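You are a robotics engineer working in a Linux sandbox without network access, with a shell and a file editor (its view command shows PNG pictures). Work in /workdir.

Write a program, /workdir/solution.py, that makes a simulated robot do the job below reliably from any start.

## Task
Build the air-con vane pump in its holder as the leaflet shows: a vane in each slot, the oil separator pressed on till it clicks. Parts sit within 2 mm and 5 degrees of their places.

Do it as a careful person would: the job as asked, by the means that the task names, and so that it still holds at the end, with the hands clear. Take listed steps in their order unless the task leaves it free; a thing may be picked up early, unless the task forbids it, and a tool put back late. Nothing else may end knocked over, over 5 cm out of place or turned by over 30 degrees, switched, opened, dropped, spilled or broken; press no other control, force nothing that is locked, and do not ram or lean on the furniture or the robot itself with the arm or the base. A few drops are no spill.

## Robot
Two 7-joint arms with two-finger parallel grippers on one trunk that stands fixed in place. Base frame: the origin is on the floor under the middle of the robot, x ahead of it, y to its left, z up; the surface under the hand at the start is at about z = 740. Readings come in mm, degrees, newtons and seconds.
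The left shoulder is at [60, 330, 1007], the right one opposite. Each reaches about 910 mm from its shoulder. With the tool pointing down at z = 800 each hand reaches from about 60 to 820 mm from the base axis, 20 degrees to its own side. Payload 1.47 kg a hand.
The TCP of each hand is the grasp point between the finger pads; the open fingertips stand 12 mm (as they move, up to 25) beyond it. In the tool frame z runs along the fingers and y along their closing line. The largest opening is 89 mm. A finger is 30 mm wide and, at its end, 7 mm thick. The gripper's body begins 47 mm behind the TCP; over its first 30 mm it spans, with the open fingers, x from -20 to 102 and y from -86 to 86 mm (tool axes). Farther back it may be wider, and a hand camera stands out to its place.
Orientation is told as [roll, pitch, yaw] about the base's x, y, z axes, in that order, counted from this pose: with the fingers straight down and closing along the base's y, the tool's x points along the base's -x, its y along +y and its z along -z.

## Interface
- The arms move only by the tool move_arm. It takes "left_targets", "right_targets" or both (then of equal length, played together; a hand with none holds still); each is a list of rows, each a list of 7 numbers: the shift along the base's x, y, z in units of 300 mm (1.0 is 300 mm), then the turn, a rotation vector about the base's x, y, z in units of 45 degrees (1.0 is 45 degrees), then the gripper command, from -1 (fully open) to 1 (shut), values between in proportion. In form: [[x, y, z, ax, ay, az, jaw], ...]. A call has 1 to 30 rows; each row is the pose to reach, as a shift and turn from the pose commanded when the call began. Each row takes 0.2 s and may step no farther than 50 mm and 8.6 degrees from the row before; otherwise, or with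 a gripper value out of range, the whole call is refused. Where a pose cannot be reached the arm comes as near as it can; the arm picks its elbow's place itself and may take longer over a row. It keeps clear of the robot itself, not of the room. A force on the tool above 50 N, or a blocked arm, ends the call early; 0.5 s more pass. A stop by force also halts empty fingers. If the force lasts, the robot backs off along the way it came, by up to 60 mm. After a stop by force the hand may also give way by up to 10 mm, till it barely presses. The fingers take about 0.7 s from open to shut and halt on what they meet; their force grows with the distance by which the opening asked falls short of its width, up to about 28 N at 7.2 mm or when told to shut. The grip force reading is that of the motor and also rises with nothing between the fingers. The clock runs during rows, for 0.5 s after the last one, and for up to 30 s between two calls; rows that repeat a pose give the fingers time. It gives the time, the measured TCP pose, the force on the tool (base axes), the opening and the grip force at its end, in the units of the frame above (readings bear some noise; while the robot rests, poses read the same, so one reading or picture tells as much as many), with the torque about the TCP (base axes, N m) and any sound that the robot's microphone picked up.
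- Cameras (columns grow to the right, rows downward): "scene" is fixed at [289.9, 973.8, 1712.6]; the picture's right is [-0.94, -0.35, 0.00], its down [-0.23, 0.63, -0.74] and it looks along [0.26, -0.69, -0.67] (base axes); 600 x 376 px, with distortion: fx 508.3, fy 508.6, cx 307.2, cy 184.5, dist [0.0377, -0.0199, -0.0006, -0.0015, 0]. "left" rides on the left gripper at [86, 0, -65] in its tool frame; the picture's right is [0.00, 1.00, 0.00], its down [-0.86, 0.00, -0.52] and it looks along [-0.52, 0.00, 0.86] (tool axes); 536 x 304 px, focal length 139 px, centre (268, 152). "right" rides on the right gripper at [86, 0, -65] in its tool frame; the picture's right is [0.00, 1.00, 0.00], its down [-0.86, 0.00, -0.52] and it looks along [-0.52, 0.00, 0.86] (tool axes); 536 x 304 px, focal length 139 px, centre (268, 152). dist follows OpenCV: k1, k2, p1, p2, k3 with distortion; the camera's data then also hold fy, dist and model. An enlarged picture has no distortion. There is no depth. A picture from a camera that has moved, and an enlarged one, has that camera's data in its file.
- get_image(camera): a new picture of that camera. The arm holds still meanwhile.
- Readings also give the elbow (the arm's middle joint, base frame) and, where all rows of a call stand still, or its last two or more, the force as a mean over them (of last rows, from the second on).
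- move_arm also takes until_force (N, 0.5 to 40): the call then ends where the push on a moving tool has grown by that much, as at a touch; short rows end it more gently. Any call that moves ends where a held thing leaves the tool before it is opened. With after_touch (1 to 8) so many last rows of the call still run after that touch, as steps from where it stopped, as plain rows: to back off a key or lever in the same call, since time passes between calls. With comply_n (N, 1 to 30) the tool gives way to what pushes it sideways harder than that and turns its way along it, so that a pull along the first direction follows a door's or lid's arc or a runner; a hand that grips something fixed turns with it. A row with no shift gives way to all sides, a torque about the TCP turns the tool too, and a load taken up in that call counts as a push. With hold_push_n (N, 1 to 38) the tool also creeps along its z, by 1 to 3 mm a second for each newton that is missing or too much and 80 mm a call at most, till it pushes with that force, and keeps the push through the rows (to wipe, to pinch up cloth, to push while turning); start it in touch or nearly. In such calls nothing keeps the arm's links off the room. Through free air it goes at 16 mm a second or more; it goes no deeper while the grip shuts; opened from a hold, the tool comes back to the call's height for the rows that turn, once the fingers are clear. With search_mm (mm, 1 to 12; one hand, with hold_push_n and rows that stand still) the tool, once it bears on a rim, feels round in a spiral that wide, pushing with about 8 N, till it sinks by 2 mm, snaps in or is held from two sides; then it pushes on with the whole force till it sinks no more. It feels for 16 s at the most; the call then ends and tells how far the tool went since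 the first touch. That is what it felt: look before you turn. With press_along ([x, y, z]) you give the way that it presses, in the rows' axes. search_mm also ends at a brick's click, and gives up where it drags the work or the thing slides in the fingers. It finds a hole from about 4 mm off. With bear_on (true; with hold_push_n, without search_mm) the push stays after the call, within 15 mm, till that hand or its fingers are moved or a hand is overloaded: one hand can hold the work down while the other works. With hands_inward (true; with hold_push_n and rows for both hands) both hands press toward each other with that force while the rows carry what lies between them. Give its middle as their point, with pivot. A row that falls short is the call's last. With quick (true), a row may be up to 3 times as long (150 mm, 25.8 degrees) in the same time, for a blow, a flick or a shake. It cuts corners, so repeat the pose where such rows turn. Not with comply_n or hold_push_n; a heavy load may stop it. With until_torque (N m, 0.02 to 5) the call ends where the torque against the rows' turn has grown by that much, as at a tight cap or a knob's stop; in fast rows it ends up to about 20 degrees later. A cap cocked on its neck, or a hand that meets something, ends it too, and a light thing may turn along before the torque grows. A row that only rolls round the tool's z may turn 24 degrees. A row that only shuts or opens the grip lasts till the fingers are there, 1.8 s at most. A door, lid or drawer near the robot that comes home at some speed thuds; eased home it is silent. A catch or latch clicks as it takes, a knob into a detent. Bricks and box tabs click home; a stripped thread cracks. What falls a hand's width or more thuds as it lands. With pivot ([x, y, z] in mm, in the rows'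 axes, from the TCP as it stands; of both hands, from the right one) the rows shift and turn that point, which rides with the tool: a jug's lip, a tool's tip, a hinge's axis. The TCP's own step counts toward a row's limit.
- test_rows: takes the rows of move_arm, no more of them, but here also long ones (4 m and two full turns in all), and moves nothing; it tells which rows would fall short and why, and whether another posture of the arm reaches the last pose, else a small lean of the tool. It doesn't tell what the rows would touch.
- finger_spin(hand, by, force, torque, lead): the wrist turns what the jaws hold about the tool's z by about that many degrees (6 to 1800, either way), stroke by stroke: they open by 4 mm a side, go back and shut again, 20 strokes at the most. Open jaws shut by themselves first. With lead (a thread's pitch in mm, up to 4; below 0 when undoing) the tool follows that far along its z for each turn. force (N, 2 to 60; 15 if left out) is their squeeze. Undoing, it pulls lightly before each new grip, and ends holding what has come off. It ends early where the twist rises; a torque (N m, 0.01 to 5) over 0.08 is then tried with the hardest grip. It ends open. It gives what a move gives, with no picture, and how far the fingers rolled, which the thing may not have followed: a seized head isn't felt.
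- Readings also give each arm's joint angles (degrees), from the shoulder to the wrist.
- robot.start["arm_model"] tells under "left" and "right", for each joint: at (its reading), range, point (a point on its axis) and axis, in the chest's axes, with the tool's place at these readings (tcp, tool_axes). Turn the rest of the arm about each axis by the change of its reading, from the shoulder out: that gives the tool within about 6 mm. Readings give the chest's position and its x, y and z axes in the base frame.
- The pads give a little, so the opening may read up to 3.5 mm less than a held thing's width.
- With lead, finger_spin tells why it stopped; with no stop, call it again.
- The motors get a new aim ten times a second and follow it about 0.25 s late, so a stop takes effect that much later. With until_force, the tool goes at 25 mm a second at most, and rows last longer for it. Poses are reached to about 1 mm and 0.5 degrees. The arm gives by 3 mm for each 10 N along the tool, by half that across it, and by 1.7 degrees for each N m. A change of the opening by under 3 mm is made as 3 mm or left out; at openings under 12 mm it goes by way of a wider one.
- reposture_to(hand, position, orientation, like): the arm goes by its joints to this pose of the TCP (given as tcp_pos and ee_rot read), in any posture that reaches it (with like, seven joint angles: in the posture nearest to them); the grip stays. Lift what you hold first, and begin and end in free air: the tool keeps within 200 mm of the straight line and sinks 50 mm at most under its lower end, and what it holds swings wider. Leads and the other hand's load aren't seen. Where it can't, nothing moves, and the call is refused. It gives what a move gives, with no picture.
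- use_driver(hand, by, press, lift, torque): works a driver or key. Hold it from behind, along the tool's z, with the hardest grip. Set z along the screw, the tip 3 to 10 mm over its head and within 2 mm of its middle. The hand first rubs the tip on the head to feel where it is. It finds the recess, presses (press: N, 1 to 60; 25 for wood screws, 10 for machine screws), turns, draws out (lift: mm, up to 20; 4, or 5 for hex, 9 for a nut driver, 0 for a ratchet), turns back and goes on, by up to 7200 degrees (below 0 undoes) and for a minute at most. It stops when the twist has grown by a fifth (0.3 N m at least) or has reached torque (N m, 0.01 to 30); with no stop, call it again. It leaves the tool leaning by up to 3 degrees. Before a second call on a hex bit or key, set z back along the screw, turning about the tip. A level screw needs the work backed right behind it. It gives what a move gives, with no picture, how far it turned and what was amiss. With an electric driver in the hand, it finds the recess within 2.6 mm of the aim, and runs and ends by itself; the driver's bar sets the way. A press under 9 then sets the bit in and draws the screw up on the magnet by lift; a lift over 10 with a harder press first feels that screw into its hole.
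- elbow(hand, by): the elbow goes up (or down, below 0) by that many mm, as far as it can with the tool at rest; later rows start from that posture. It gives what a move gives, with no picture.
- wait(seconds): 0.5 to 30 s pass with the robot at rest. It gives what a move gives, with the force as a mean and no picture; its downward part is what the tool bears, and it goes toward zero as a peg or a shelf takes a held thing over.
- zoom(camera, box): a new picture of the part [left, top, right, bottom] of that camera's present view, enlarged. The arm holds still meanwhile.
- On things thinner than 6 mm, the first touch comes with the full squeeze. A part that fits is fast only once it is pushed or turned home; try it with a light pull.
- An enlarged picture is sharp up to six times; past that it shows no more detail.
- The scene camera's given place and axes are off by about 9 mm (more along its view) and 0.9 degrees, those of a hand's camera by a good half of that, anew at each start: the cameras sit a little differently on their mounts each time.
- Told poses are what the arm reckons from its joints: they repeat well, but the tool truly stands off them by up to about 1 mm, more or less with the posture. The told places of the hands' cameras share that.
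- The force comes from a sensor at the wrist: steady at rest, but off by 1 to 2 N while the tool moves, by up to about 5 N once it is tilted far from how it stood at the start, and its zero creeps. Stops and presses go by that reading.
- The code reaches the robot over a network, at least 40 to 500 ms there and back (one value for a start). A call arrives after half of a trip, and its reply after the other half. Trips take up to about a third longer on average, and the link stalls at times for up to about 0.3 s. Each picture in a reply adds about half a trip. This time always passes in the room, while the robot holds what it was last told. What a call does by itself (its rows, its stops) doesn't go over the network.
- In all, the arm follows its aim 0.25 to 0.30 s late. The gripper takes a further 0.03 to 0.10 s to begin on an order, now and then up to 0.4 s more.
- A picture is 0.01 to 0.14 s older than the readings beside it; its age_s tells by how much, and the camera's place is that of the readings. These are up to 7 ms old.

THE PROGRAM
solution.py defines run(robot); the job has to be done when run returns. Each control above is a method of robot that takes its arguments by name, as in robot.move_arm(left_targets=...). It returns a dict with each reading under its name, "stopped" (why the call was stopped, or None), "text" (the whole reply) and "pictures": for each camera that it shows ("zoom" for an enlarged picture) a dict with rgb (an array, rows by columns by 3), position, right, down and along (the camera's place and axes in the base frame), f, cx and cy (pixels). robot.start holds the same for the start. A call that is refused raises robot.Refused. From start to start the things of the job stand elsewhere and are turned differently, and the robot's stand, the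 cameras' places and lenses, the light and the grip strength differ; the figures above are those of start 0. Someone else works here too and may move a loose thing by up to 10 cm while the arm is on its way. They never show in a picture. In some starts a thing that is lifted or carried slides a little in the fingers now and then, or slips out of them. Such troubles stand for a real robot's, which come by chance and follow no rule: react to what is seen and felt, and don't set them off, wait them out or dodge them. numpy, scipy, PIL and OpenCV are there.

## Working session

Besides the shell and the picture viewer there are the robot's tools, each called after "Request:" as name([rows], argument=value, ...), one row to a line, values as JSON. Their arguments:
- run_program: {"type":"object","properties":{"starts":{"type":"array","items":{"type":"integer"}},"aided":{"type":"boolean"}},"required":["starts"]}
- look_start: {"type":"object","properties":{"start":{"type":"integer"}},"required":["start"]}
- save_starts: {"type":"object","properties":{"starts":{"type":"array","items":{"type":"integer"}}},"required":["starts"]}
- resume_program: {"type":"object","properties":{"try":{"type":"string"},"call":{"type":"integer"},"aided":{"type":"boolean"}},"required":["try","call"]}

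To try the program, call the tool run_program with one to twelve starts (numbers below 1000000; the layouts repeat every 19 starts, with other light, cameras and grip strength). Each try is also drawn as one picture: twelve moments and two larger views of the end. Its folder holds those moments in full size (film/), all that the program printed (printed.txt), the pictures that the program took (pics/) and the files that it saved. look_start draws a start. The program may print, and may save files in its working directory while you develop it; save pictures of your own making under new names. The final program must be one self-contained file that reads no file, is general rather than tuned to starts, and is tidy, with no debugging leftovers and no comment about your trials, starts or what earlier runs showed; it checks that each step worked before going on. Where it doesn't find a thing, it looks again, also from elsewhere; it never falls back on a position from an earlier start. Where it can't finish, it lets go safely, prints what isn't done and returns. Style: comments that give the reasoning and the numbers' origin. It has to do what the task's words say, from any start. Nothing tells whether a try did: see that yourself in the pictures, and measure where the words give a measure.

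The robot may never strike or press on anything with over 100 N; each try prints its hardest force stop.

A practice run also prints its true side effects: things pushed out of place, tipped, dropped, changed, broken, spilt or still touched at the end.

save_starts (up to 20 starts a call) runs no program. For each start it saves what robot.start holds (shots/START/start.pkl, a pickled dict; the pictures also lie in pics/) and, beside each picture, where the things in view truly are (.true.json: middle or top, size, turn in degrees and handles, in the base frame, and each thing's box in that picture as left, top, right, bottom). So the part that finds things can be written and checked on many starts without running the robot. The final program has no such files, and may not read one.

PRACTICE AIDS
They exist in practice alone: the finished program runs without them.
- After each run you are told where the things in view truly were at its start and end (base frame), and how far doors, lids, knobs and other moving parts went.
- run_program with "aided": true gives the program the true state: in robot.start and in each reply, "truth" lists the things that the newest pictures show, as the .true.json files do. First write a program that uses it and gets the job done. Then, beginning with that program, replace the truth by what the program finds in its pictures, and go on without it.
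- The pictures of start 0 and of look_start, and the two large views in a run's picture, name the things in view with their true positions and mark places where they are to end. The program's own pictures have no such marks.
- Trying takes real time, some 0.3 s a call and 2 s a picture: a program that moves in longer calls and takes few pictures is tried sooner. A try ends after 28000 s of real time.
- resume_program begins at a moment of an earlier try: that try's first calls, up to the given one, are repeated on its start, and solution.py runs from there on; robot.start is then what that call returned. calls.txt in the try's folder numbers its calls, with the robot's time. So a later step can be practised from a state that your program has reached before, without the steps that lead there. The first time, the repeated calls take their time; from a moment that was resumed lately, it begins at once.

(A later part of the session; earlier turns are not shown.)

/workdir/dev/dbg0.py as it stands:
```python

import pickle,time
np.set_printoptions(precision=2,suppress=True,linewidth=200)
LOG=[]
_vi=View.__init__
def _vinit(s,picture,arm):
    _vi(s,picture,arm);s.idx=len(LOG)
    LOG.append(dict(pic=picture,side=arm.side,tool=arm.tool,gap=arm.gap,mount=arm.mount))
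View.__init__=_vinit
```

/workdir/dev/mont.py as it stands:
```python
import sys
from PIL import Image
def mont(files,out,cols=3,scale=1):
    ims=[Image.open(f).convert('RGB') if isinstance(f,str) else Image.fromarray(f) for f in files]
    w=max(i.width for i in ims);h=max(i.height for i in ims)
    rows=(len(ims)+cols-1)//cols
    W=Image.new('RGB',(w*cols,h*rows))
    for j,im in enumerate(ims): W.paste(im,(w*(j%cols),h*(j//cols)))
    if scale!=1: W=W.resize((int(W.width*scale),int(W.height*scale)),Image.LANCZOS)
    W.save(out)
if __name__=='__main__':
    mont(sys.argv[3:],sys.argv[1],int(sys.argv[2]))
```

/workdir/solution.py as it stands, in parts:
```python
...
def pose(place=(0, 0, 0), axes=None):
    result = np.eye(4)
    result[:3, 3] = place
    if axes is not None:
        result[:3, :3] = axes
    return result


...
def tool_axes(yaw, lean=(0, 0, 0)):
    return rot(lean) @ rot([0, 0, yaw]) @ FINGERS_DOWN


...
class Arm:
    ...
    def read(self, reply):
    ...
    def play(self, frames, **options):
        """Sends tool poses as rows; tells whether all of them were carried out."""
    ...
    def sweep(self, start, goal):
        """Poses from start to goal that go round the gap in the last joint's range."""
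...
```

View /workdir/start0/pics/000_scene.png

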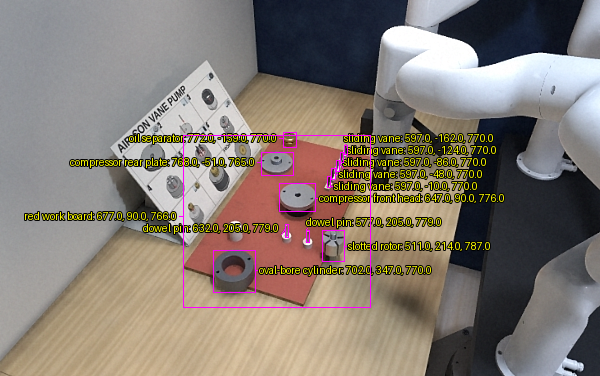

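View /workdir/dev/a.png

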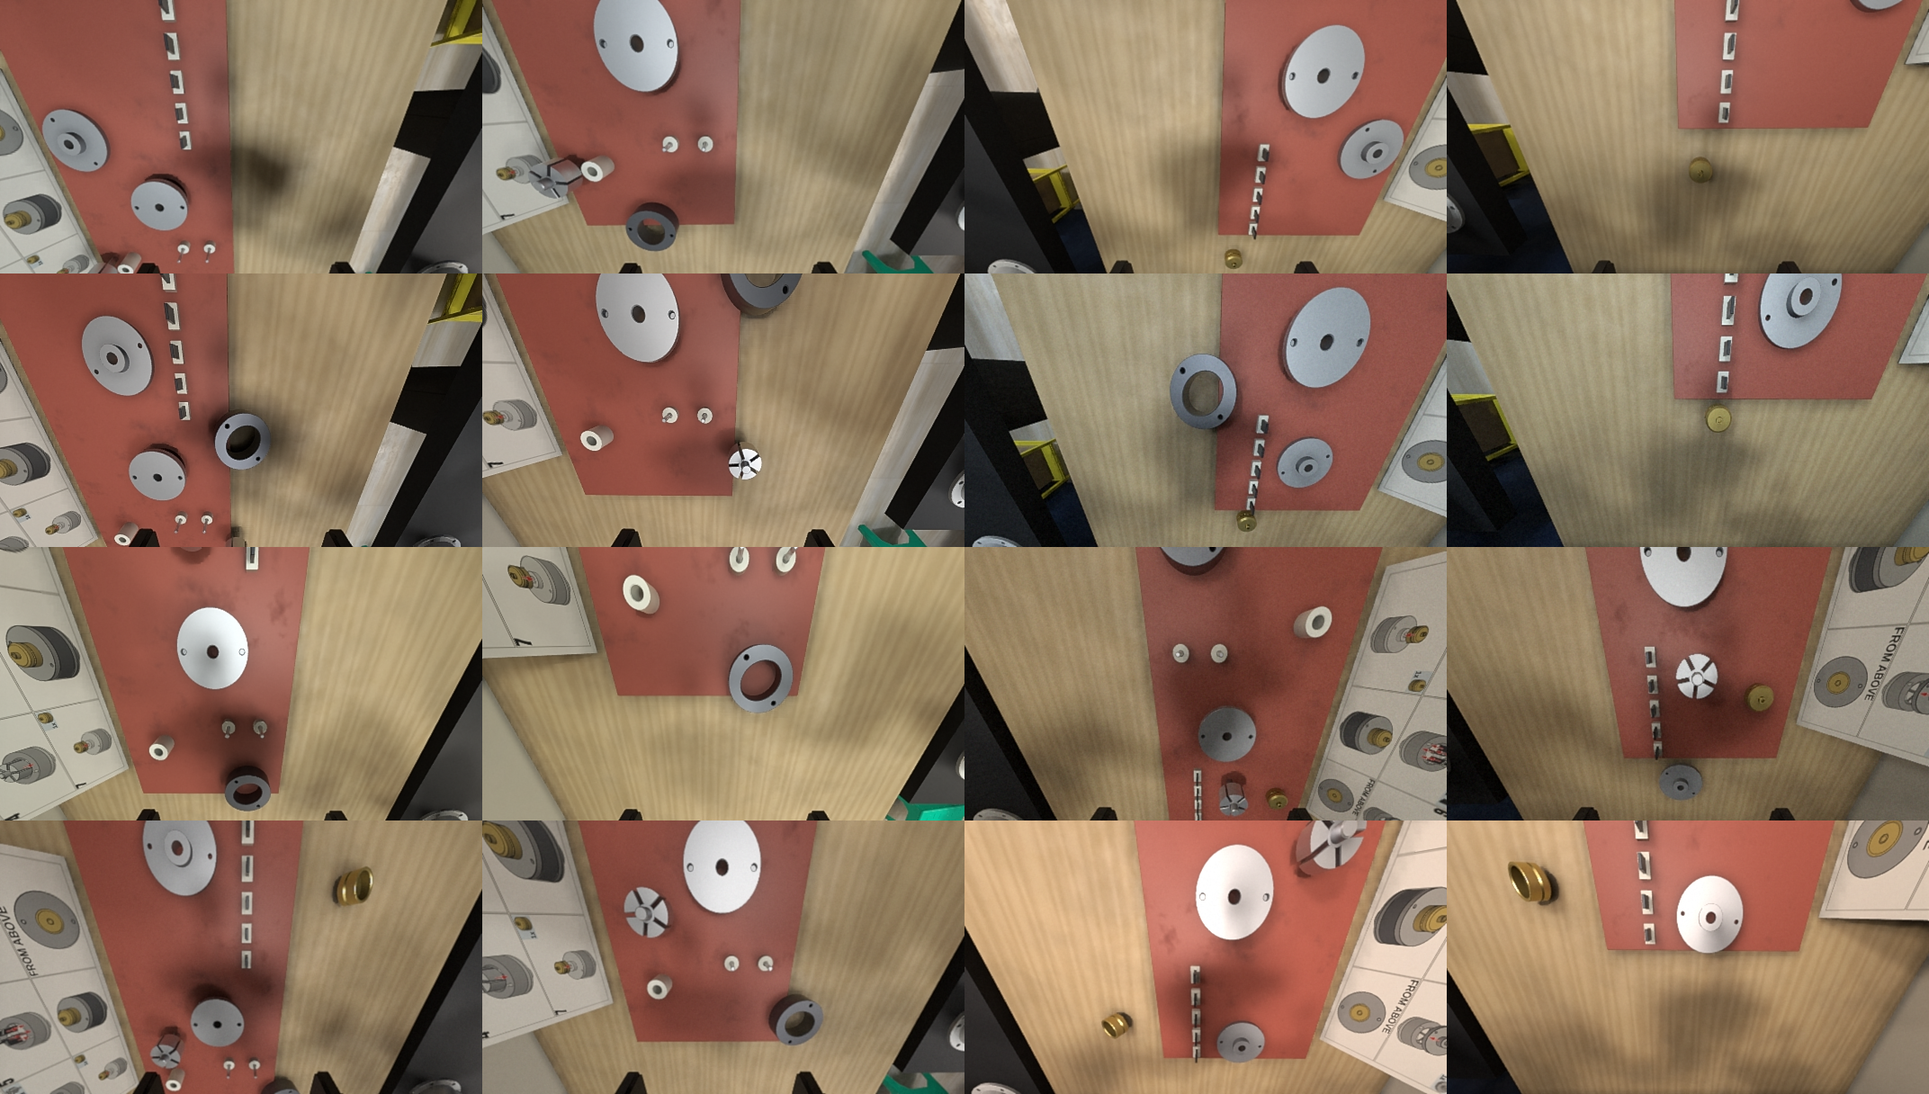

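```bash
cd /workdir && ls shots/0 shots/0/pics runs/004_start8 runs/004_start8/pics | head -120; cat shots/2/pics/*scene*.true.json | head -c 3500
```

```text
runs/004_start8:
calls.txt
film
film.png
log.pkl
pics
printed.txt
solution.py

runs/004_start8/pics:
000_left.json
000_left.png
000_right.json
000_right.png
000_scene.json
000_scene.png
006_zoom.json
006_zoom.png
009_zoom.json
009_zoom.png
011_zoom.json
011_zoom.png
012_zoom.json
012_zoom.png
015_zoom.json
015_zoom.png
016_zoom.json
016_zoom.png
018_zoom.json
018_zoom.png
021_zoom.json
021_zoom.png
026_zoom.json
026_zoom.png
030_zoom.json
030_zoom.png
033_zoom.json
033_zoom.png
037_zoom.json
037_zoom.png
041_zoom.json
041_zoom.png
044_zoom.json
044_zoom.png
048_zoom.json
048_zoom.png
052_zoom.json
052_zoom.png
056_zoom.json
056_zoom.png
060_zoom.json
060_zoom.png
063_zoom.json
063_zoom.png
067_zoom.json
067_zoom.png
071_zoom.json
071_zoom.png
075_zoom.json
075_zoom.png
079_zoom.json
079_zoom.png
082_zoom.json
082_zoom.png
086_zoom.json
086_zoom.png
090_zoom.json
090_zoom.png
093_zoom.json
093_zoom.png
098_zoom.json
098_zoom.png
102_zoom.json
102_zoom.png
105_zoom.json
105_zoom.png
109_zoom.json
109_zoom.png
112_zoom.json
112_zoom.png
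116_zoom.json
116_zoom.png
119_zoom.json
119_zoom.png
123_zoom.json
123_zoom.png

shots/0:
pics
start.pkl

shots/0/pics:
000_left.json
000_left.png
000_left.true.json
000_right.json
000_right.png
000_right.true.json
000_scene.json
000_scene.png
000_scene.true.json
{"time_s": 0.0, "things": [{"name": "oval-bore cylinder", "centre": [469.0, 128.0, 768.0], "size": [92.0, 92.0, 36.0], "yaw": 27.0, "tilt": 14, "foot_top_z": [736.0, 801.0], "box": [322, 224, 353, 253]}, {"name": "slotted rotor", "centre": [747.0, 177.0, 799.0], "size": [50.0, 50.0, 94.0], "yaw": -129.0, "tilt": 0, "foot_top_z": [752.0, 846.0], "box": [245, 202, 262, 227]}, {"name": "sliding vane", "centre": [547.0, -10.0, 770.0], "size": [15.0, 4.0, 36.0], "yaw": -90.0, "tilt": 0, "foot_top_z": [752.0, 787.0], "box": [331, 201, 334, 209]}, {"name": "sliding vane", "centre": [547.0, -48.0, 770.0], "size": [15.0, 4.0, 36.0], "yaw": -90.0, "tilt": 0, "foot_top_z": [752.0, 787.0]}, {"name": "sliding vane", "centre": [547.0, -86.0, 770.0], "size": [15.0, 4.0, 36.0], "yaw": -90.0, "tilt": 0, "foot_top_z": [752.0, 787.0]}, {"name": "sliding vane", "centre": [547.0, -124.0, 770.0], "size": [15.0, 4.0, 36.0], "yaw": -90.0, "tilt": 0, "foot_top_z": [752.0, 787.0]}, {"name": "sliding vane", "centre": [547.0, -162.0, 770.0], "size": [15.0, 4.0, 36.0], "yaw": -90.0, "tilt": 0, "foot_top_z": [752.0, 787.0]}, {"name": "compressor rear plate", "centre": [474.0, -192.0, 763.0], "size": [92.0, 92.0, 26.0], "yaw": 173.0, "tilt": 13, "foot_top_z": [737.0, 789.0], "box": [359, 177, 384, 193]}, {"name": "oil separator", "centre": [666.0, -201.0, 765.0], "size": [40.0, 40.0, 36.0], "yaw": 28.0, "tilt": 25, "foot_top_z": [737.0, 792.0], "box": [319, 163, 330, 175]}, {"name": "compressor front head", "centre": [597.0, 90.0, 776.0], "size":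 [92.0, 92.0, 44.0], "yaw": -90.0, "tilt": 0, "foot_top_z": [754.0, 798.0], "box": [293, 203, 320, 225]}, {"name": "red work board", "centre": [627.0, 90.0, 766.0], "size": [550.0, 300.0, 52.0], "yaw": -90.0, "tilt": 0, "foot_top_z": [740.0, 792.0], "box": [215, 166, 368, 296]}]}
```

```bash
cd /workdir && python3 - <<'E'
import pickle,sys
sys.path.insert(0,'dev')
from mont import mont
L=pickle.load(open('runs/004_start8/log.pkl','rb'))
import numpy as np
np.set_printoptions(precision=1,suppress=True)
for i,e in enumerate(L): print(i,e['tag'],e['side'],e['p'],round(e['gap'],1),round(e['pic']['f']))
mont([e['pic']['rgb'] for e in L],'dev/a.png',6,0.6)
E
ls runs/002_start3/pics runs/003_start8/pics | grep png | tr '\n' ' '
```

```text
0 grip0 left [419.7 229.  949.8] 88.8 278
1 grip-45 left [419.7 229.  949.8] 88.8 278
2 grip-90 left [419.7 229.  949.8] 88.8 278
3 grip left [419.7 229.  949.8] 88.8 694
4 grip left [419.7 229.  949.8] 88.8 694
5 grip left [419.7 229.  949.8] 88.8 694
6 cyl left [722.3 175.1 873.3] 88.8 389
7 cyl left [622.4 174.8 872.8] 88.8 389
8 cyl left [649.6 197.3 873.5] 88.8 388
9 cyl left [623.3 197.4 872.9] 88.8 389
10 cyl left [609.7 174.9 872.7] 88.8 389
11 pins left [603.6 140.9 870.2] 88.8 486
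12 pins left [604.3  41.1 870.2] 88.8 486
13 pins left [590.7  54.7 870. ] 88.8 486
14 own right [420.2 -60.1 950.1] 3.7 416
15 own right [419.9 -60.1 950. ] 88.8 278
16 head right [719.  -59.5 886.6] 88.8 388
17 head right [619.5 -61.  886.5] 88.8 389
18 head right [659.4 -60.3 955.8] 88.8 389
19 head right [646.7 -83.6 886.1] 88.8 389
20 head right [619.8 -83.2 886.4] 88.8 388
21 head right [606.8 -60.4 886. ] 88.8 389
22 head right [620.  -37.4 885.7] 88.8 389
23 rotor right [448.1 -11.  907.5] 88.8 486
24 rotor right [523.9  -6.7 907.7] 88.8 486
25 rotor right [520.6 -10.4 908.4] 88.8 486
26 plate right [ 684.2 -185.6  853.2] 88.8 388
27 plate right [ 708.7 -182.1  853.1] 88.8 388
28 sep right [ 685.  -387.9  837.9] 88.8 694
29 sep right [ 671.3 -311.3  828. ] 88.8 694
30 sep right [ 685.  -298.1  828.3] 88.8 694
31 vane right [ 583.3 -360.7  827.9] 88.8 694
32 vane right [ 583.2 -270.5  827.9] 88.8 694
33 vane right [ 580.  -274.6  827.9] 88.8 694
34 vane right [ 669.2 -274.4  828.2] 88.8 694
000_left.png 000_right.png 000_scene.png 001_zoom.png 002_zoom.png 003_zoom.png 004_zoom.png 005_zoom.png 006_zoom.png 007_zoom.png 008_zoom.png 009_zoom.png 010_zoom.png 011_zoom.png 012_zoom.png 013_zoom.png 014_zoom.png 015_zoom.png 000_left.png 000_right.png 000_scene.png 053_zoom.png 
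```

View /workdir/dev/a.png

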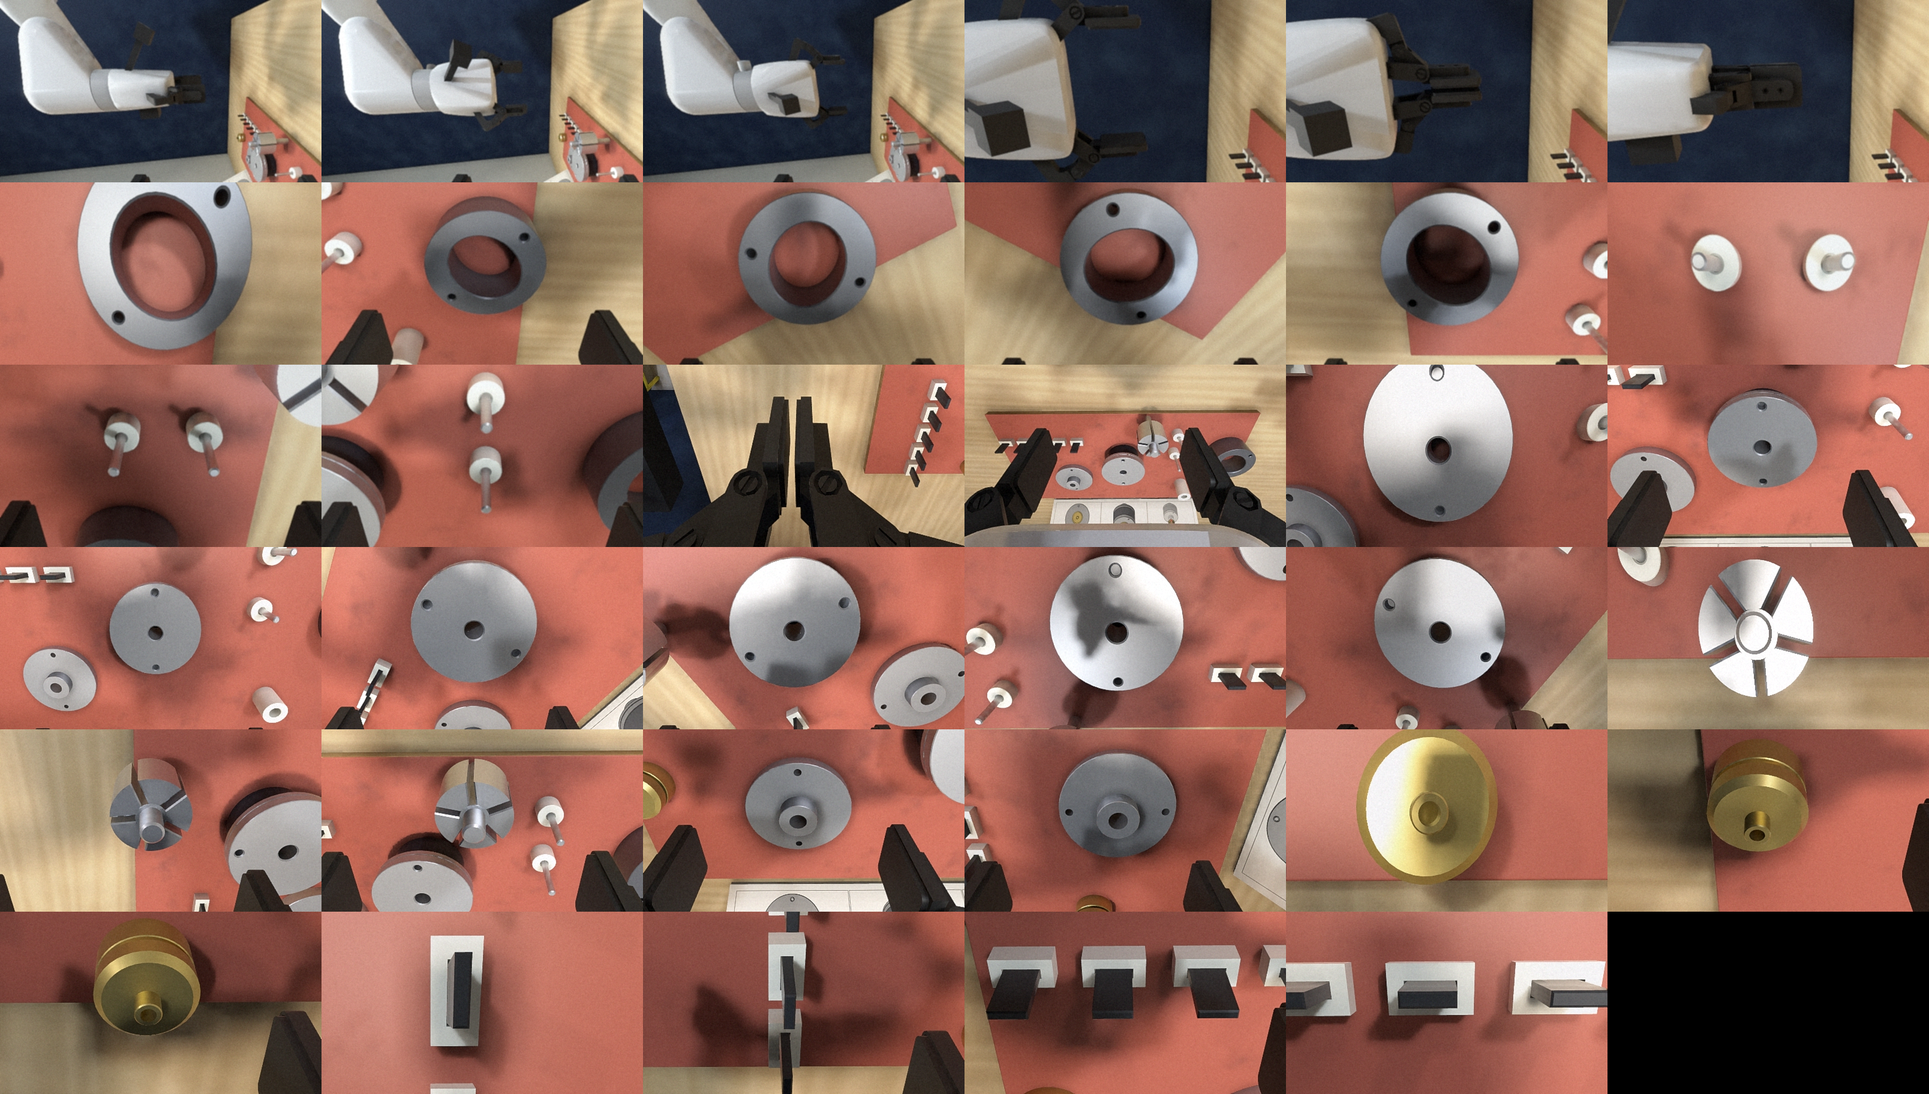

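```bash
cd /workdir && python3 dev/mont.py dev/b.png 4 runs/002_start3/pics/0{01,02,03,04,05,06,07,08,09,10,11,12,13,14,15}_zoom.png runs/003_start8/pics/053_zoom.png
```

```text
(no output)
```

View /workdir/dev/b.png

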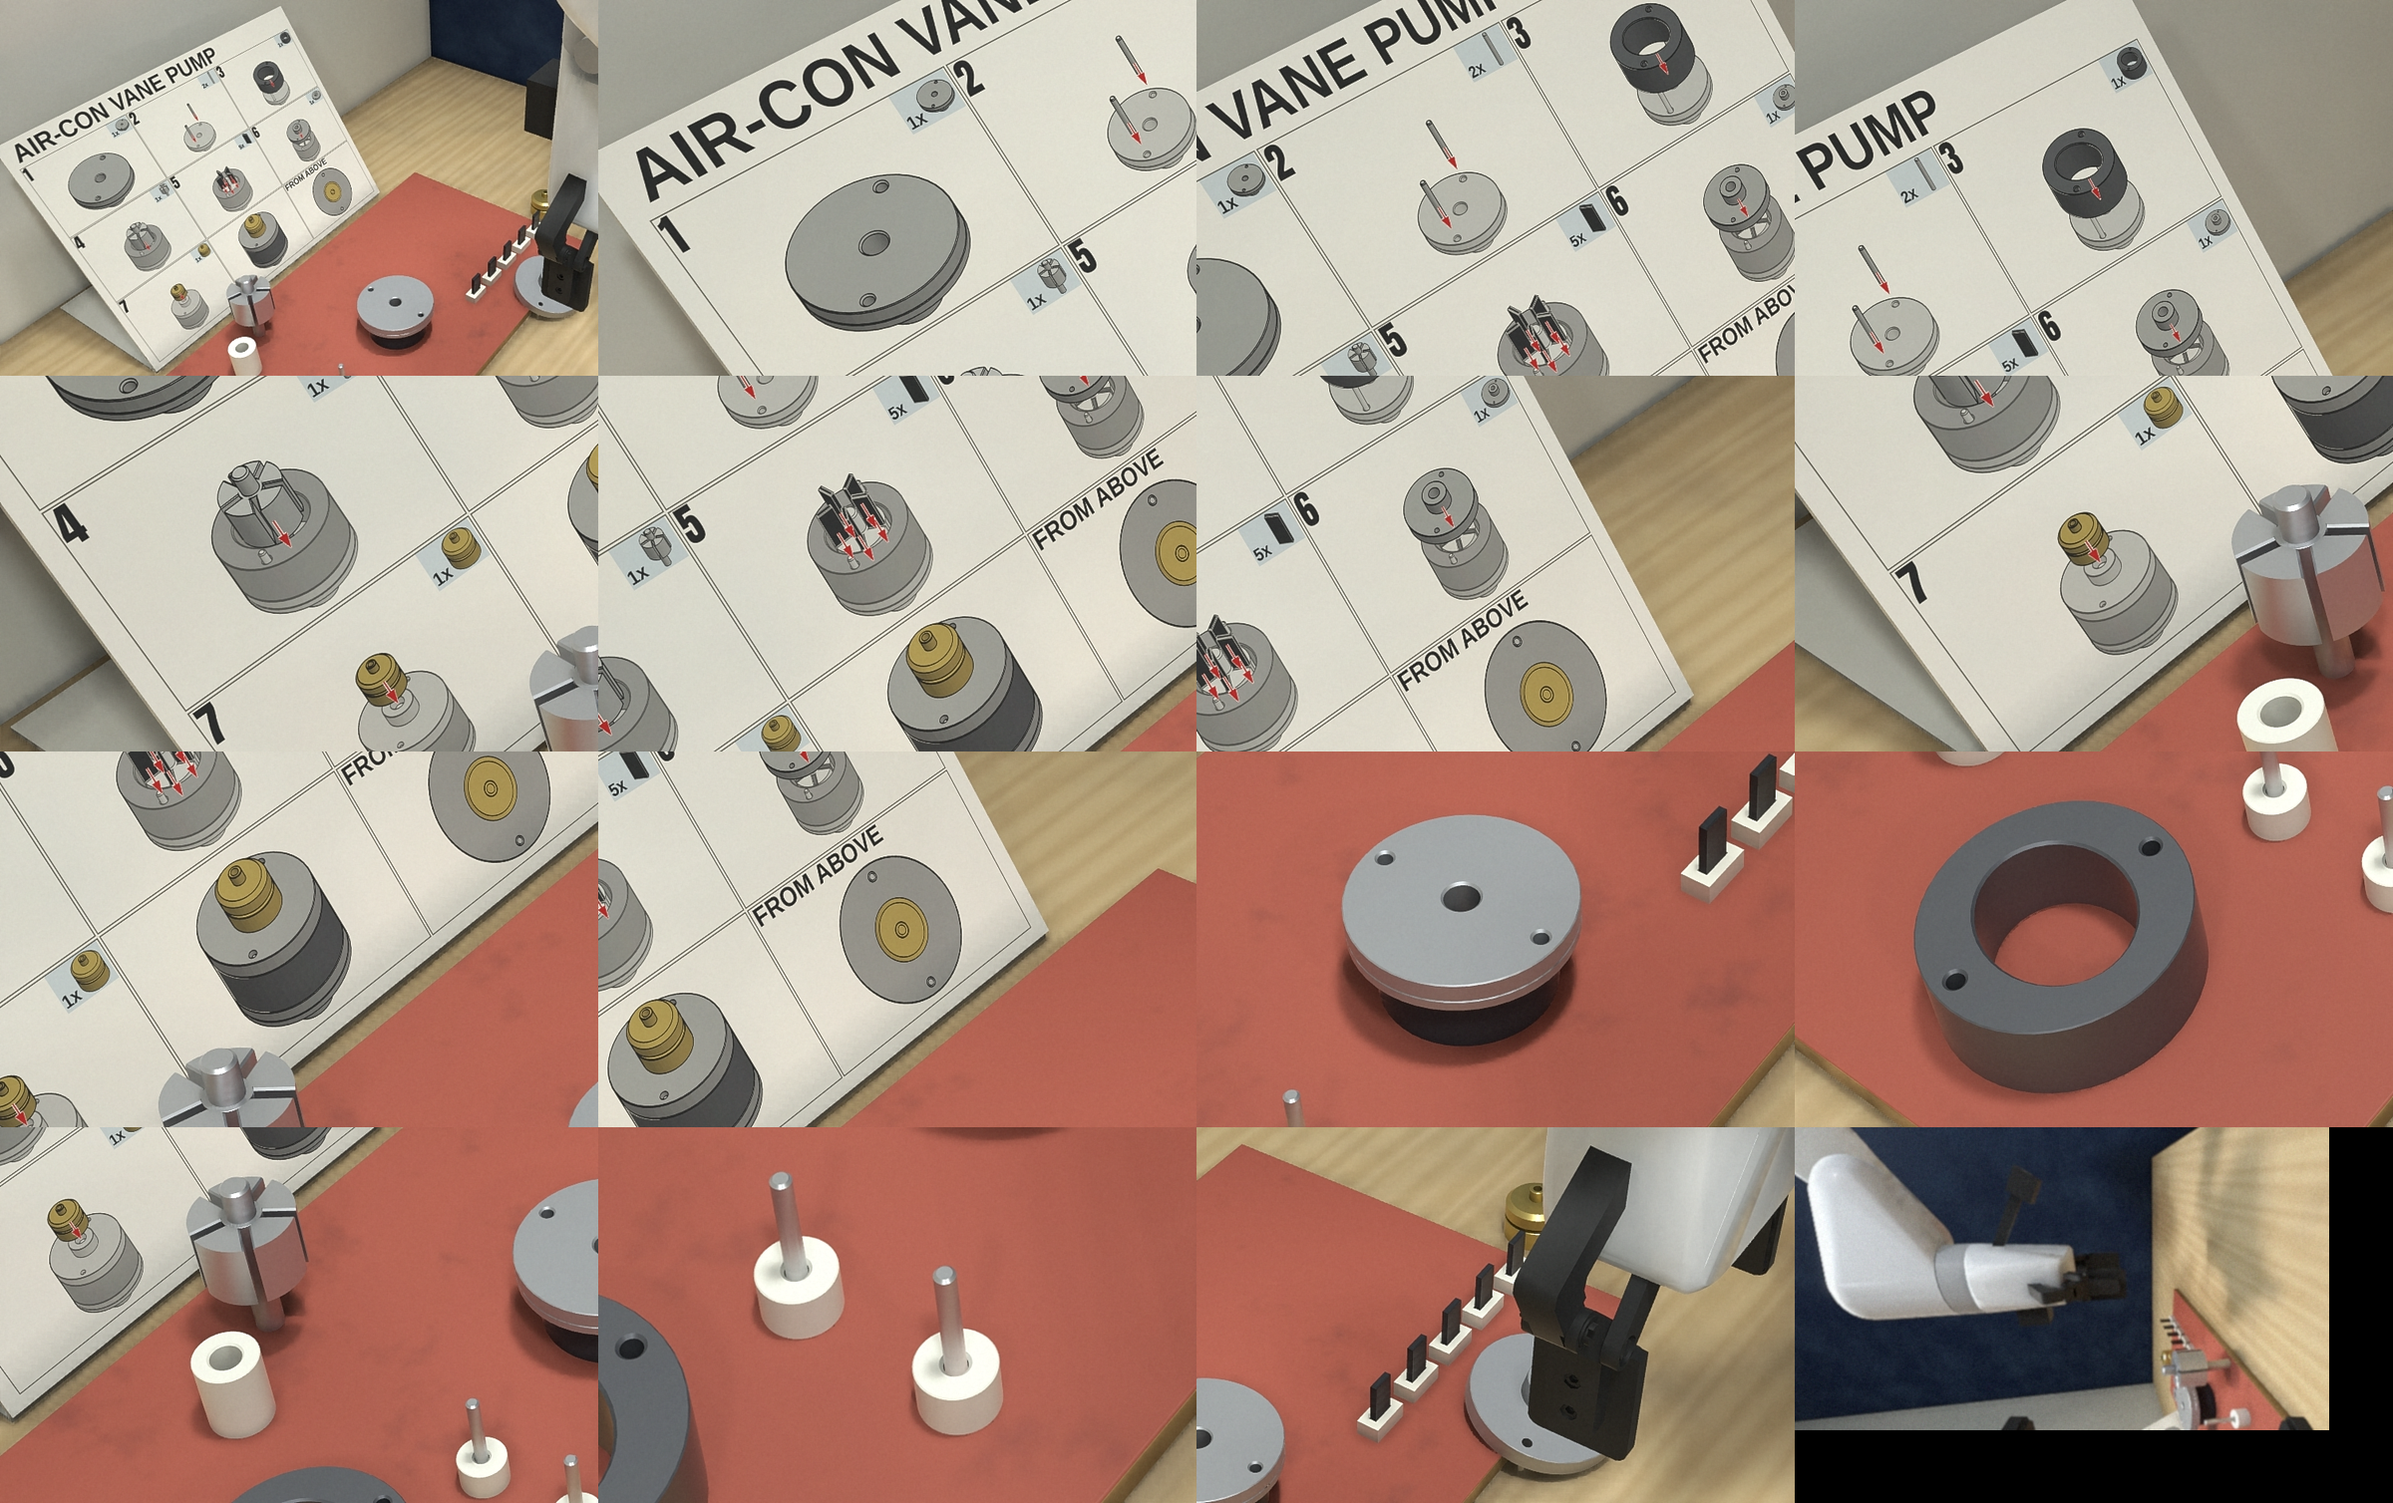

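```bash
cd /workdir && python3 - <<'E'
import pickle,json,glob,numpy as np
np.set_printoptions(precision=0,suppress=True,linewidth=200)
for s in range(19):
    S=pickle.load(open(f'shots/{s}/start.pkl','rb'))
    T={}
    for f in glob.glob(f'shots/{s}/pics/*.true.json'):
        for t in json.load(open(f))['things']: T[t['name']]=t
    print(s,np.array(T['compressor front head']['centre'][:2]),np.array(S['right_tcp_pos']),np.array(S['right_ee_rot']),np.array(S['right_elbow']),np.array(S['right_joint angles']),np.array(S['left_tcp_pos']),np.array(S['left_elbow']))
m=S['arm_model']['right'];print(m['range'])
for p,a in zip(m['point'],m['axis']):print(np.array(p),np.round(a,2).tolist())
print(S['arm_model']['left']['range'])
E
for s in 20 21 26 30; do cut -c1-150 runs/005_start$s/printed.txt | grep ^right; done
```

```text
0 [647.  90.] [ 437. -152. 1019.] [-0. -0.  0.] [  93. -403. 1294.] [  83.  -20.  -51.  120.  -16.   73. -141.] [ 415.  205. 1047.] [  24.  377. 1299.]
right False [ 400.2 -237.9 1057.5] [  43.5  -27.2  -22.4  125.8  -10.2   79.7 -130.1] 40 243 to 40 N
right True [ 559.3  -19.2 1029.8] [ 43.9  23.6 -16.1  76.4   6.5  81.  -61.8] 122 69 
right True [ 600.  -229.8 1029.7] [ 31.9  15.4 -25.2  88.8   6.7  77.4 -83.9] 101 104 
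right False [ 376.4 -369.3 1045.4] [ 21.6 -34.6 -21.4 132.8 -12.7  80.  -84.4] 83 275 o 30 N
right False [ 402.2 -233.2 1056. ] [  48.9  -27.6  -26.3  125.5  -12.    79.7 -131.6] 37 242 t on something, up to 17 N
right True [ 560.8  -20.4 1030.5] [ 47.7  24.2 -21.5  76.2   8.6  81.3 -63.1] 122 69 
right True [ 600.7 -231.4 1030.5] [ 35.6  15.9 -29.8  88.7   8.   77.5 -84.9] 100 104 
right False [ 413.5 -346.4 1042.2] [ 33.9 -28.8 -29.  127.9 -14.3  78.1 -79.4] 87 253 mething, up to 21 N
right True [ 330.3 -399.8 1049.9] [ 44.4 -55.1 -36.4 135.3 -29.3  93.3 -70. ] 76 295 
right True [ 560.3  -19.6 1029.9] [ 60.6  27.6 -40.   76.   17.2  82.5 -68.1] 122 69 
right True [ 599.3 -230.4 1029.8] [ 49.8  19.1 -47.5  88.9  14.1  78.3 -88.8] 101 105 
right True [ 329.9 -399.7 1049.1] [ 38.  -51.8 -33.5 136.  -25.9  90.5 -74.4] 76 296 
right False [ 399.2 -240.  1051.8] [  70.6  -36.9  -41.4  126.2  -23.8   83.5 -122.4] 34 249 t position: [0.2, 0.5, 1006.9]
right True [ 560.2  -21.  1029.7] [ 65.2  29.6 -47.5  76.1  21.6  83.5 -71.1] 122 70 
right True [ 599.9 -231.8 1029.8] [ 53.4  20.9 -53.   88.6  17.1  79.  -91.2] 100 104 
right False [ 413.6 -346.1 1041.9] [ 53.3 -36.5 -42.3 127.4 -24.2  81.7 -70. ] 87 255 ion: [0.0, 0.5, 1006.9]Traceback (most recent call last):
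  File "<stdin>", line 8, in <module>
KeyError: 'compressor front head'
```

```bash
cd /workdir && python3 - <<'E'
import pickle,json,glob,numpy as np
np.set_printoptions(precision=0,suppress=True,linewidth=200)
for s in range(19):
    S=pickle.load(open(f'shots/{s}/start.pkl','rb'))
    T={}
    for f in glob.glob(f'shots/{s}/pics/*.true.json'):
        for t in json.load(open(f))['things']: T[t['name']]=t
    h=np.array(T['compressor front head']['centre'][:2]) if 'compressor front head' in T else np.array(T['red work board']['centre'][:2])-[30,0]
    print(s,h,np.array(S['right_tcp_pos']),np.array(S['right_elbow']),np.array(S['right_joint angles']),np.array(S['left_tcp_pos']),np.array(S['left_elbow']),[(n[-5:],[int(v) for v in T[n]['centre'][:2]]) for n in ['oval-bore cylinder','slotted rotor','compressor rear plate','oil separator'] if n in T])
m=S['arm_model']['right'];print(m['range'],m['at'])
for p,a in zip(m['point'],m['axis']):print(np.array(p),np.round(a,2).tolist())
print(S['arm_model']['left']['range'])
E
```

```text
0 [647.  90.] [ 437. -152. 1019.] [  93. -403. 1294.] [  83.  -20.  -51.  120.  -16.   73. -141.] [ 415.  205. 1047.] [  24.  377. 1299.] [('inder', [702, 347]), ('rotor', [511, 214]), ('plate', [768, -51]), ('rator', [772, -159])]Traceback (most recent call last):
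  File "<stdin>", line 8, in <module>
KeyError: 'red work board'
```

```bash
cd /workdir && python3 - <<'E'
import pickle,json,glob,numpy as np
np.set_printoptions(precision=0,suppress=True,linewidth=200)
for s in range(19):
    S=pickle.load(open(f'shots/{s}/start.pkl','rb'))
    T={}
    for f in glob.glob(f'shots/{s}/pics/*.true.json'):
        for t in json.load(open(f))['things']: T[t['name']]=t
    print(s,np.array(S['right_tcp_pos']),np.array(S['right_elbow']),np.array(S['right_joint angles']),np.array(S['left_tcp_pos']),[(n[-4:],[int(v) for v in T[n]['centre'][:2]]) for n in ['compressor front head','oval-bore cylinder','slotted rotor','compressor rear plate','oil separator'] if n in T])
m=S['arm_model']['right'];print(m['range'],m['at'])
for p,a in zip(m['point'],m['axis']):print(np.array(p),np.round(a,2).tolist())
print(S['arm_model']['left']['range'])
E
```

```text
0 [ 437. -152. 1019.] [  93. -403. 1294.] [  83.  -20.  -51.  120.  -16.   73. -141.] [ 415.  205. 1047.] [('head', [647, 90]), ('nder', [702, 347]), ('otor', [511, 214]), ('late', [768, -51]), ('ator', [772, -159])]
1 [ 375. -114. 1074.] [  44. -382. 1300.] [  56.  -20.  -17.  118.   -6.   81. -140.] [ 344.  612. 1085.] [('nder', [735, 358]), ('otor', [844, 243]), ('late', [819, -8]), ('ator', [614, -252])]
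2 [ 363. -144. 1090.] [  37. -414. 1292.] [  61.  -26.  -23.  119.  -10.   85. -139.] [ 426.  182. 1073.] [('head', [597, 90]), ('nder', [469, 128]), ('otor', [747, 177]), ('late', [474, -192]), ('ator', [666, -201])]
3 [ 433. -164. 1021.] [  90. -417. 1290.] [  83.  -23.  -50.  122.  -18.   74. -140.] [ 364.  144. 1102.] [('head', [647, 40]), ('nder', [647, 245]), ('otor', [782, 142]), ('late', [524, -123]), ('ator', [617, -275])]
4 [ 366. -138. 1080.] [  38. -408. 1293.] [  60.  -25.  -22.  120.   -9.   83. -139.] [ 360.  156. 1105.] [('nder', [556, 34]), ('otor', [564, 267]), ('late', [730, -77]), ('ator', [645, -212])]
5 [ 360. -154. 1084.] [  28. -420. 1289.] [  59.  -28.  -22.  122.  -10.   84. -140.] [ 363.  146. 1091.] [('head', [647, -10]), ('nder', [776, 234]), ('otor', [510, 83]), ('late', [546, -341]), ('ator', [552, -210])]
6 [ 375. -114. 1081.] [  44. -381. 1300.] [  56.  -20.  -17.  117.   -6.   82. -140.] [ 440.  318. 1052.] [('head', [597, 90]), ('nder', [496, 299]), ('otor', [709, 284]), ('late', [637, -110]), ('ator', [722, 169])]
7 [ 384. -257. 1092.] [  49. -503. 1249.] [  75.  -43.  -41.  121.  -26.   93. -139.] [ 457.   70. 1040.] [('head', [597, -60]), ('nder', [547, 187]), ('otor', [613, -179]), ('late', [588, -397]), ('ator', [715, -216])]
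8 [ 377. -269. 1128.] [  45. -500. 1251.] [  74.  -42.  -38.  116.  -25.   99. -140.] [ 384.   74. 1126.] [('head', [647, -60]), ('nder', [636, 175]), ('otor', [538, -10]), ('late', [722, -185]), ('ator', [699, -311])]
9 [ 379. -100. 1082.] [  41. -360. 1303.] [  45.  -17.   -8.  115.   -2.   82. -142.] [ 389.  251. 1070.] [('head', [697, 140]), ('nder', [690, 362]), ('otor', [825, 347]), ('late', [727, -200]), ('ator', [538, 21])]
10 [ 429. -173. 1035.] [  87. -429. 1287.] [  82.  -25.  -49.  121.  -19.   77. -140.] [ 414.  208. 1052.] [('head', [647, 40]), ('nder', [563, 290]), ('otor', [667, -112]), ('late', [773, -129]), ('ator', [742, -228])]
11 [ 422. -191. 1066.] [  82. -447. 1280.] [  82.  -29.  -47.  118.  -21.   84. -139.] [ 437.  152. 1042.] [('head', [647, 40]), ('nder', [536, 260]), ('otor', [790, 264]), ('late', [678, -246]), ('ator', [541, 44])]
12 [ 415. -205. 1081.] [  75. -458. 1275.] [  80.  -32.  -45.  117.  -22.   87. -139.] [ 367.  136. 1085.] [('head', [597, 40]), ('nder', [461, 64]), ('otor', [733, 204]), ('late', [472, -130]), ('ator', [647, 138])]
13 [ 433. -163. 1061.] [  89. -416. 1291.] [  83.  -23.  -49.  115.  -17.   80. -141.] [ 411.  214. 1071.] [('head', [597, 90]), ('nder', [459, 308]), ('otor', [687, 137]), ('late', [633, -141]), ('ator', [400, -103])]
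14 [ 357. -159. 1121.] [  39. -429. 1287.] [  65.  -28.  -25.  115.  -12.   91. -138.] [ 448.  113. 1034.] [('head', [597, -10]), ('nder', [695, 228]), ('otor', [734, 94]), ('late', [459, -247]), ('ator', [442, -107])]
15 [ 490. -336. 1042.] [  75. -234. 1288.] [-71. -22.  60. 114.  19.  78. 163.] [ 384.   76. 1116.] [('head', [647, -10]), ('nder', [492, 170]), ('otor', [773, -143]), ('late', [733, -303]), ('ator', [480, -179])]
16 [ 377. -108. 1102.] [  49. -376. 1301.] [  56.  -18.  -18.  112.   -5.   85. -140.] [ 386.  254. 1095.] [('head', [597, 90]), ('nder', [497, 341]), ('otor', [494, -12]), ('late', [465, -181]), ('ator', [654, -41])]
17 [ 374. -114. 1089.] [  43. -381. 1300.] [  55.  -20.  -17.  116.   -6.   83. -140.] [ 342.  191. 1116.] [('head', [597, 90]), ('nder', [566, 341]), ('otor', [648, 186]), ('late', [648, -195]), ('ator', [401, 48])]
18 [ 341. -192. 1109.] [  19. -457. 1273.] [  63.  -36.  -25.  122.  -14.   91. -138.] [ 381.   90. 1095.] [('head', [597, -60]), ('nder', [700, 160]), ('otor', [637, 45]), ('late', [723, -211]), ('ator', [595, -285])]
[[-175.0, 175.0], [-116.0, 118.0], [-175.0, 175.0], [-3.0, 181.0], [-175.0, 175.0], [-95.0, 178.0], [-175.0, 175.0]] [62.73, -35.64, -24.56, 121.82, -14.02, 91.33, -138.01]
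[  60. -330.    0.] [0.0, 0.0, 1.0]
[  60. -330.    0.] [-0.89, 0.46, 0.0]
[ -18. -482.  238.] [-0.27, -0.52, 0.81]
[  19. -457.  266.] [-0.65, 0.72, 0.24]
[ 285. -243.  349.] [0.74, 0.67, 0.02]
[ 285. -243.  349.] [-0.67, 0.74, -0.0]
[ 341. -192.  252.] [-0.0, -0.0, -1.0]
[[-175.0, 175.0], [-116.0, 118.0], [-175.0, 175.0], [-3.0, 181.0], [-175.0, 175.0], [-95.0, 178.0], [-175.0, 175.0]]
```

```bash
cd /workdir && cat > dev/build.sh <<'E'
#!/bin/sh
# dev/build.sh [extra files...]: concatenates the sources into solution.py
cd /workdir && cat src/*.py "$@" > solution.py && python3 -m py_compile solution.py
E
chmod +x dev/build.sh
cat > dev/e4.py <<'E'
def run(robot):
    a=Arm(robot,'right');l=Arm(robot,'left')
    f=open('o.txt','w')
    def st(tag,r=None):
        r=r or robot.wait(seconds=0.5)
        print(tag,r['time'],np.array(r['right_tcp_pos']).round(),'el',np.array(r['right_elbow']).round(),np.array(r['right_joint angles']).round(),r['stopped'],file=f)
        return r
    st('start')
    l.play(l.sweep(l.aim,pose([330,400,1050],tool_axes(90))))
    r=st('elbow',robot.elbow(hand='right',by=100));print(r['text'][:300],file=f)
    a.read(r);a.aim=a.tool
    for x,y,z,yaw in [(450,-200,1000,-90),(600,0,950,-90),(600,0,950,-180),(600,0,950,-270),(600,-150,950,-270),(450,-150,950,-270),(450,-150,950,0),(420,-280,1050,-90),(420,-280,1050,-270)]:
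        T=pose([x,y,z],tool_axes(yaw))
        P=a.sweep(a.aim,T)
        for k in range(0,len(P),10):
            ok=a.play(P[k:k+10]);st(f'  {yaw} {ok}')
            if not ok:break
    r=st('elbow',robot.elbow(hand='right',by=100));print(r['text'][:300],file=f)
E
dev/build.sh dev/dbg0.py dev/e4.py
```

```text
(no output)
```

Request:
run_program(starts=[8,15])

```text
start 8: the program ran to its end; ended at 70 s after 40 calls; force stops 0; side effects: none; picture: runs/006_start8/film.png
truly, at the start (base frame, mm): dowel pin middle [577.0, 55.0, 779.0], turned -90.0 degrees; dowel pin middle [632.0, 55.0, 779.0], turned -90.0 degrees; oval-bore cylinder middle [636.0, 175.0, 770.0], turned 45.0 degrees; slotted rotor middle [538.0, -10.0, 799.0], turned -175.0 degrees; sliding vane middle [597.0, -160.0, 770.0], turned -90.0 degrees; sliding vane middle [597.0, -198.0, 770.0], turned -90.0 degrees; sliding vane middle [597.0, -236.0, 770.0], turned -90.0 degrees; sliding vane middle [597.0, -274.0, 770.0], turned -90.0 degrees; sliding vane middle [597.0, -312.0, 770.0], turned -90.0 degrees; compressor rear plate middle [722.0, -185.0, 765.0], turned -90.0 degrees; oil separator middle [699.0, -311.0, 770.0], turned -61.0 degrees; compressor front head middle [647.0, -60.0, 776.0], turned -90.0 degrees
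truly, at the end (base frame, mm): dowel pin middle [577.0, 55.0, 779.0], turned -90.0 degrees; dowel pin middle [632.0, 55.0, 779.0], turned -90.0 degrees; oval-bore cylinder middle [636.0, 175.0, 770.0], turned 45.0 degrees; slotted rotor middle [538.0, -10.0, 799.0], turned -175.0 degrees; sliding vane middle [597.0, -160.0, 770.0], turned -90.0 degrees; sliding vane middle [597.0, -198.0, 770.0], turned -90.0 degrees; sliding vane middle [597.0, -236.0, 770.0], turned -90.0 degrees; sliding vane middle [597.0, -274.0, 770.0], turned -90.0 degrees; sliding vane middle [597.0, -312.0, 770.0], turned -90.0 degrees; compressor rear plate middle [722.0, -185.0, 765.0], turned -90.0 degrees; oil separator middle [699.0, -311.0, 770.0], turned -61.0 degrees; compressor front head middle [647.0, -60.0, 776.0], turned -90.0 degrees

start 15: the program ran to its end; ended at 72 s after 44 calls; force stops 0; side effects: none; picture: runs/006_start15/film.png
truly, at the start (base frame, mm): dowel pin middle [577.0, 105.0, 779.0], turned -90.0 degrees; dowel pin middle [632.0, 105.0, 779.0], turned -90.0 degrees; oval-bore cylinder middle [492.0, 170.0, 765.0], turned -14.0 degrees; slotted rotor middle [773.0, -143.0, 799.0], turned -107.0 degrees; sliding vane middle [597.0, -110.0, 770.0], turned -90.0 degrees; sliding vane middle [597.0, -148.0, 770.0], turned -90.0 degrees; sliding vane middle [597.0, -186.0, 770.0], turned -90.0 degrees; sliding vane middle [597.0, -224.0, 770.0], turned -90.0 degrees; sliding vane middle [597.0, -262.0, 770.0], turned -90.0 degrees; compressor rear plate middle [733.0, -303.0, 762.0], turned 26.0 degrees; oil separator middle [480.0, -179.0, 758.0], turned -18.0 degrees; compressor front head middle [647.0, -10.0, 776.0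], turned -90.0 degrees
truly, at the end (base frame, mm): dowel pin middle [577.0, 105.0, 779.0], turned -90.0 degrees; dowel pin middle [632.0, 105.0, 779.0], turned -90.0 degrees; oval-bore cylinder middle [492.0, 170.0, 765.0], turned -14.0 degrees; slotted rotor middle [773.0, -143.0, 799.0], turned -107.0 degrees; sliding vane middle [597.0, -110.0, 770.0], turned -90.0 degrees; sliding vane middle [597.0, -148.0, 770.0], turned -90.0 degrees; sliding vane middle [597.0, -186.0, 770.0], turned -90.0 degrees; sliding vane middle [597.0, -224.0, 770.0], turned -90.0 degrees; sliding vane middle [597.0, -262.0, 770.0], turned -90.0 degrees; compressor rear plate middle [733.0, -303.0, 762.0], turned 26.0 degrees; oil separator middle [480.0, -179.0, 758.0], turned -18.0 degrees; compressor front head middle [647.0, -10.0, 776.0], turned -90.0 degrees
```

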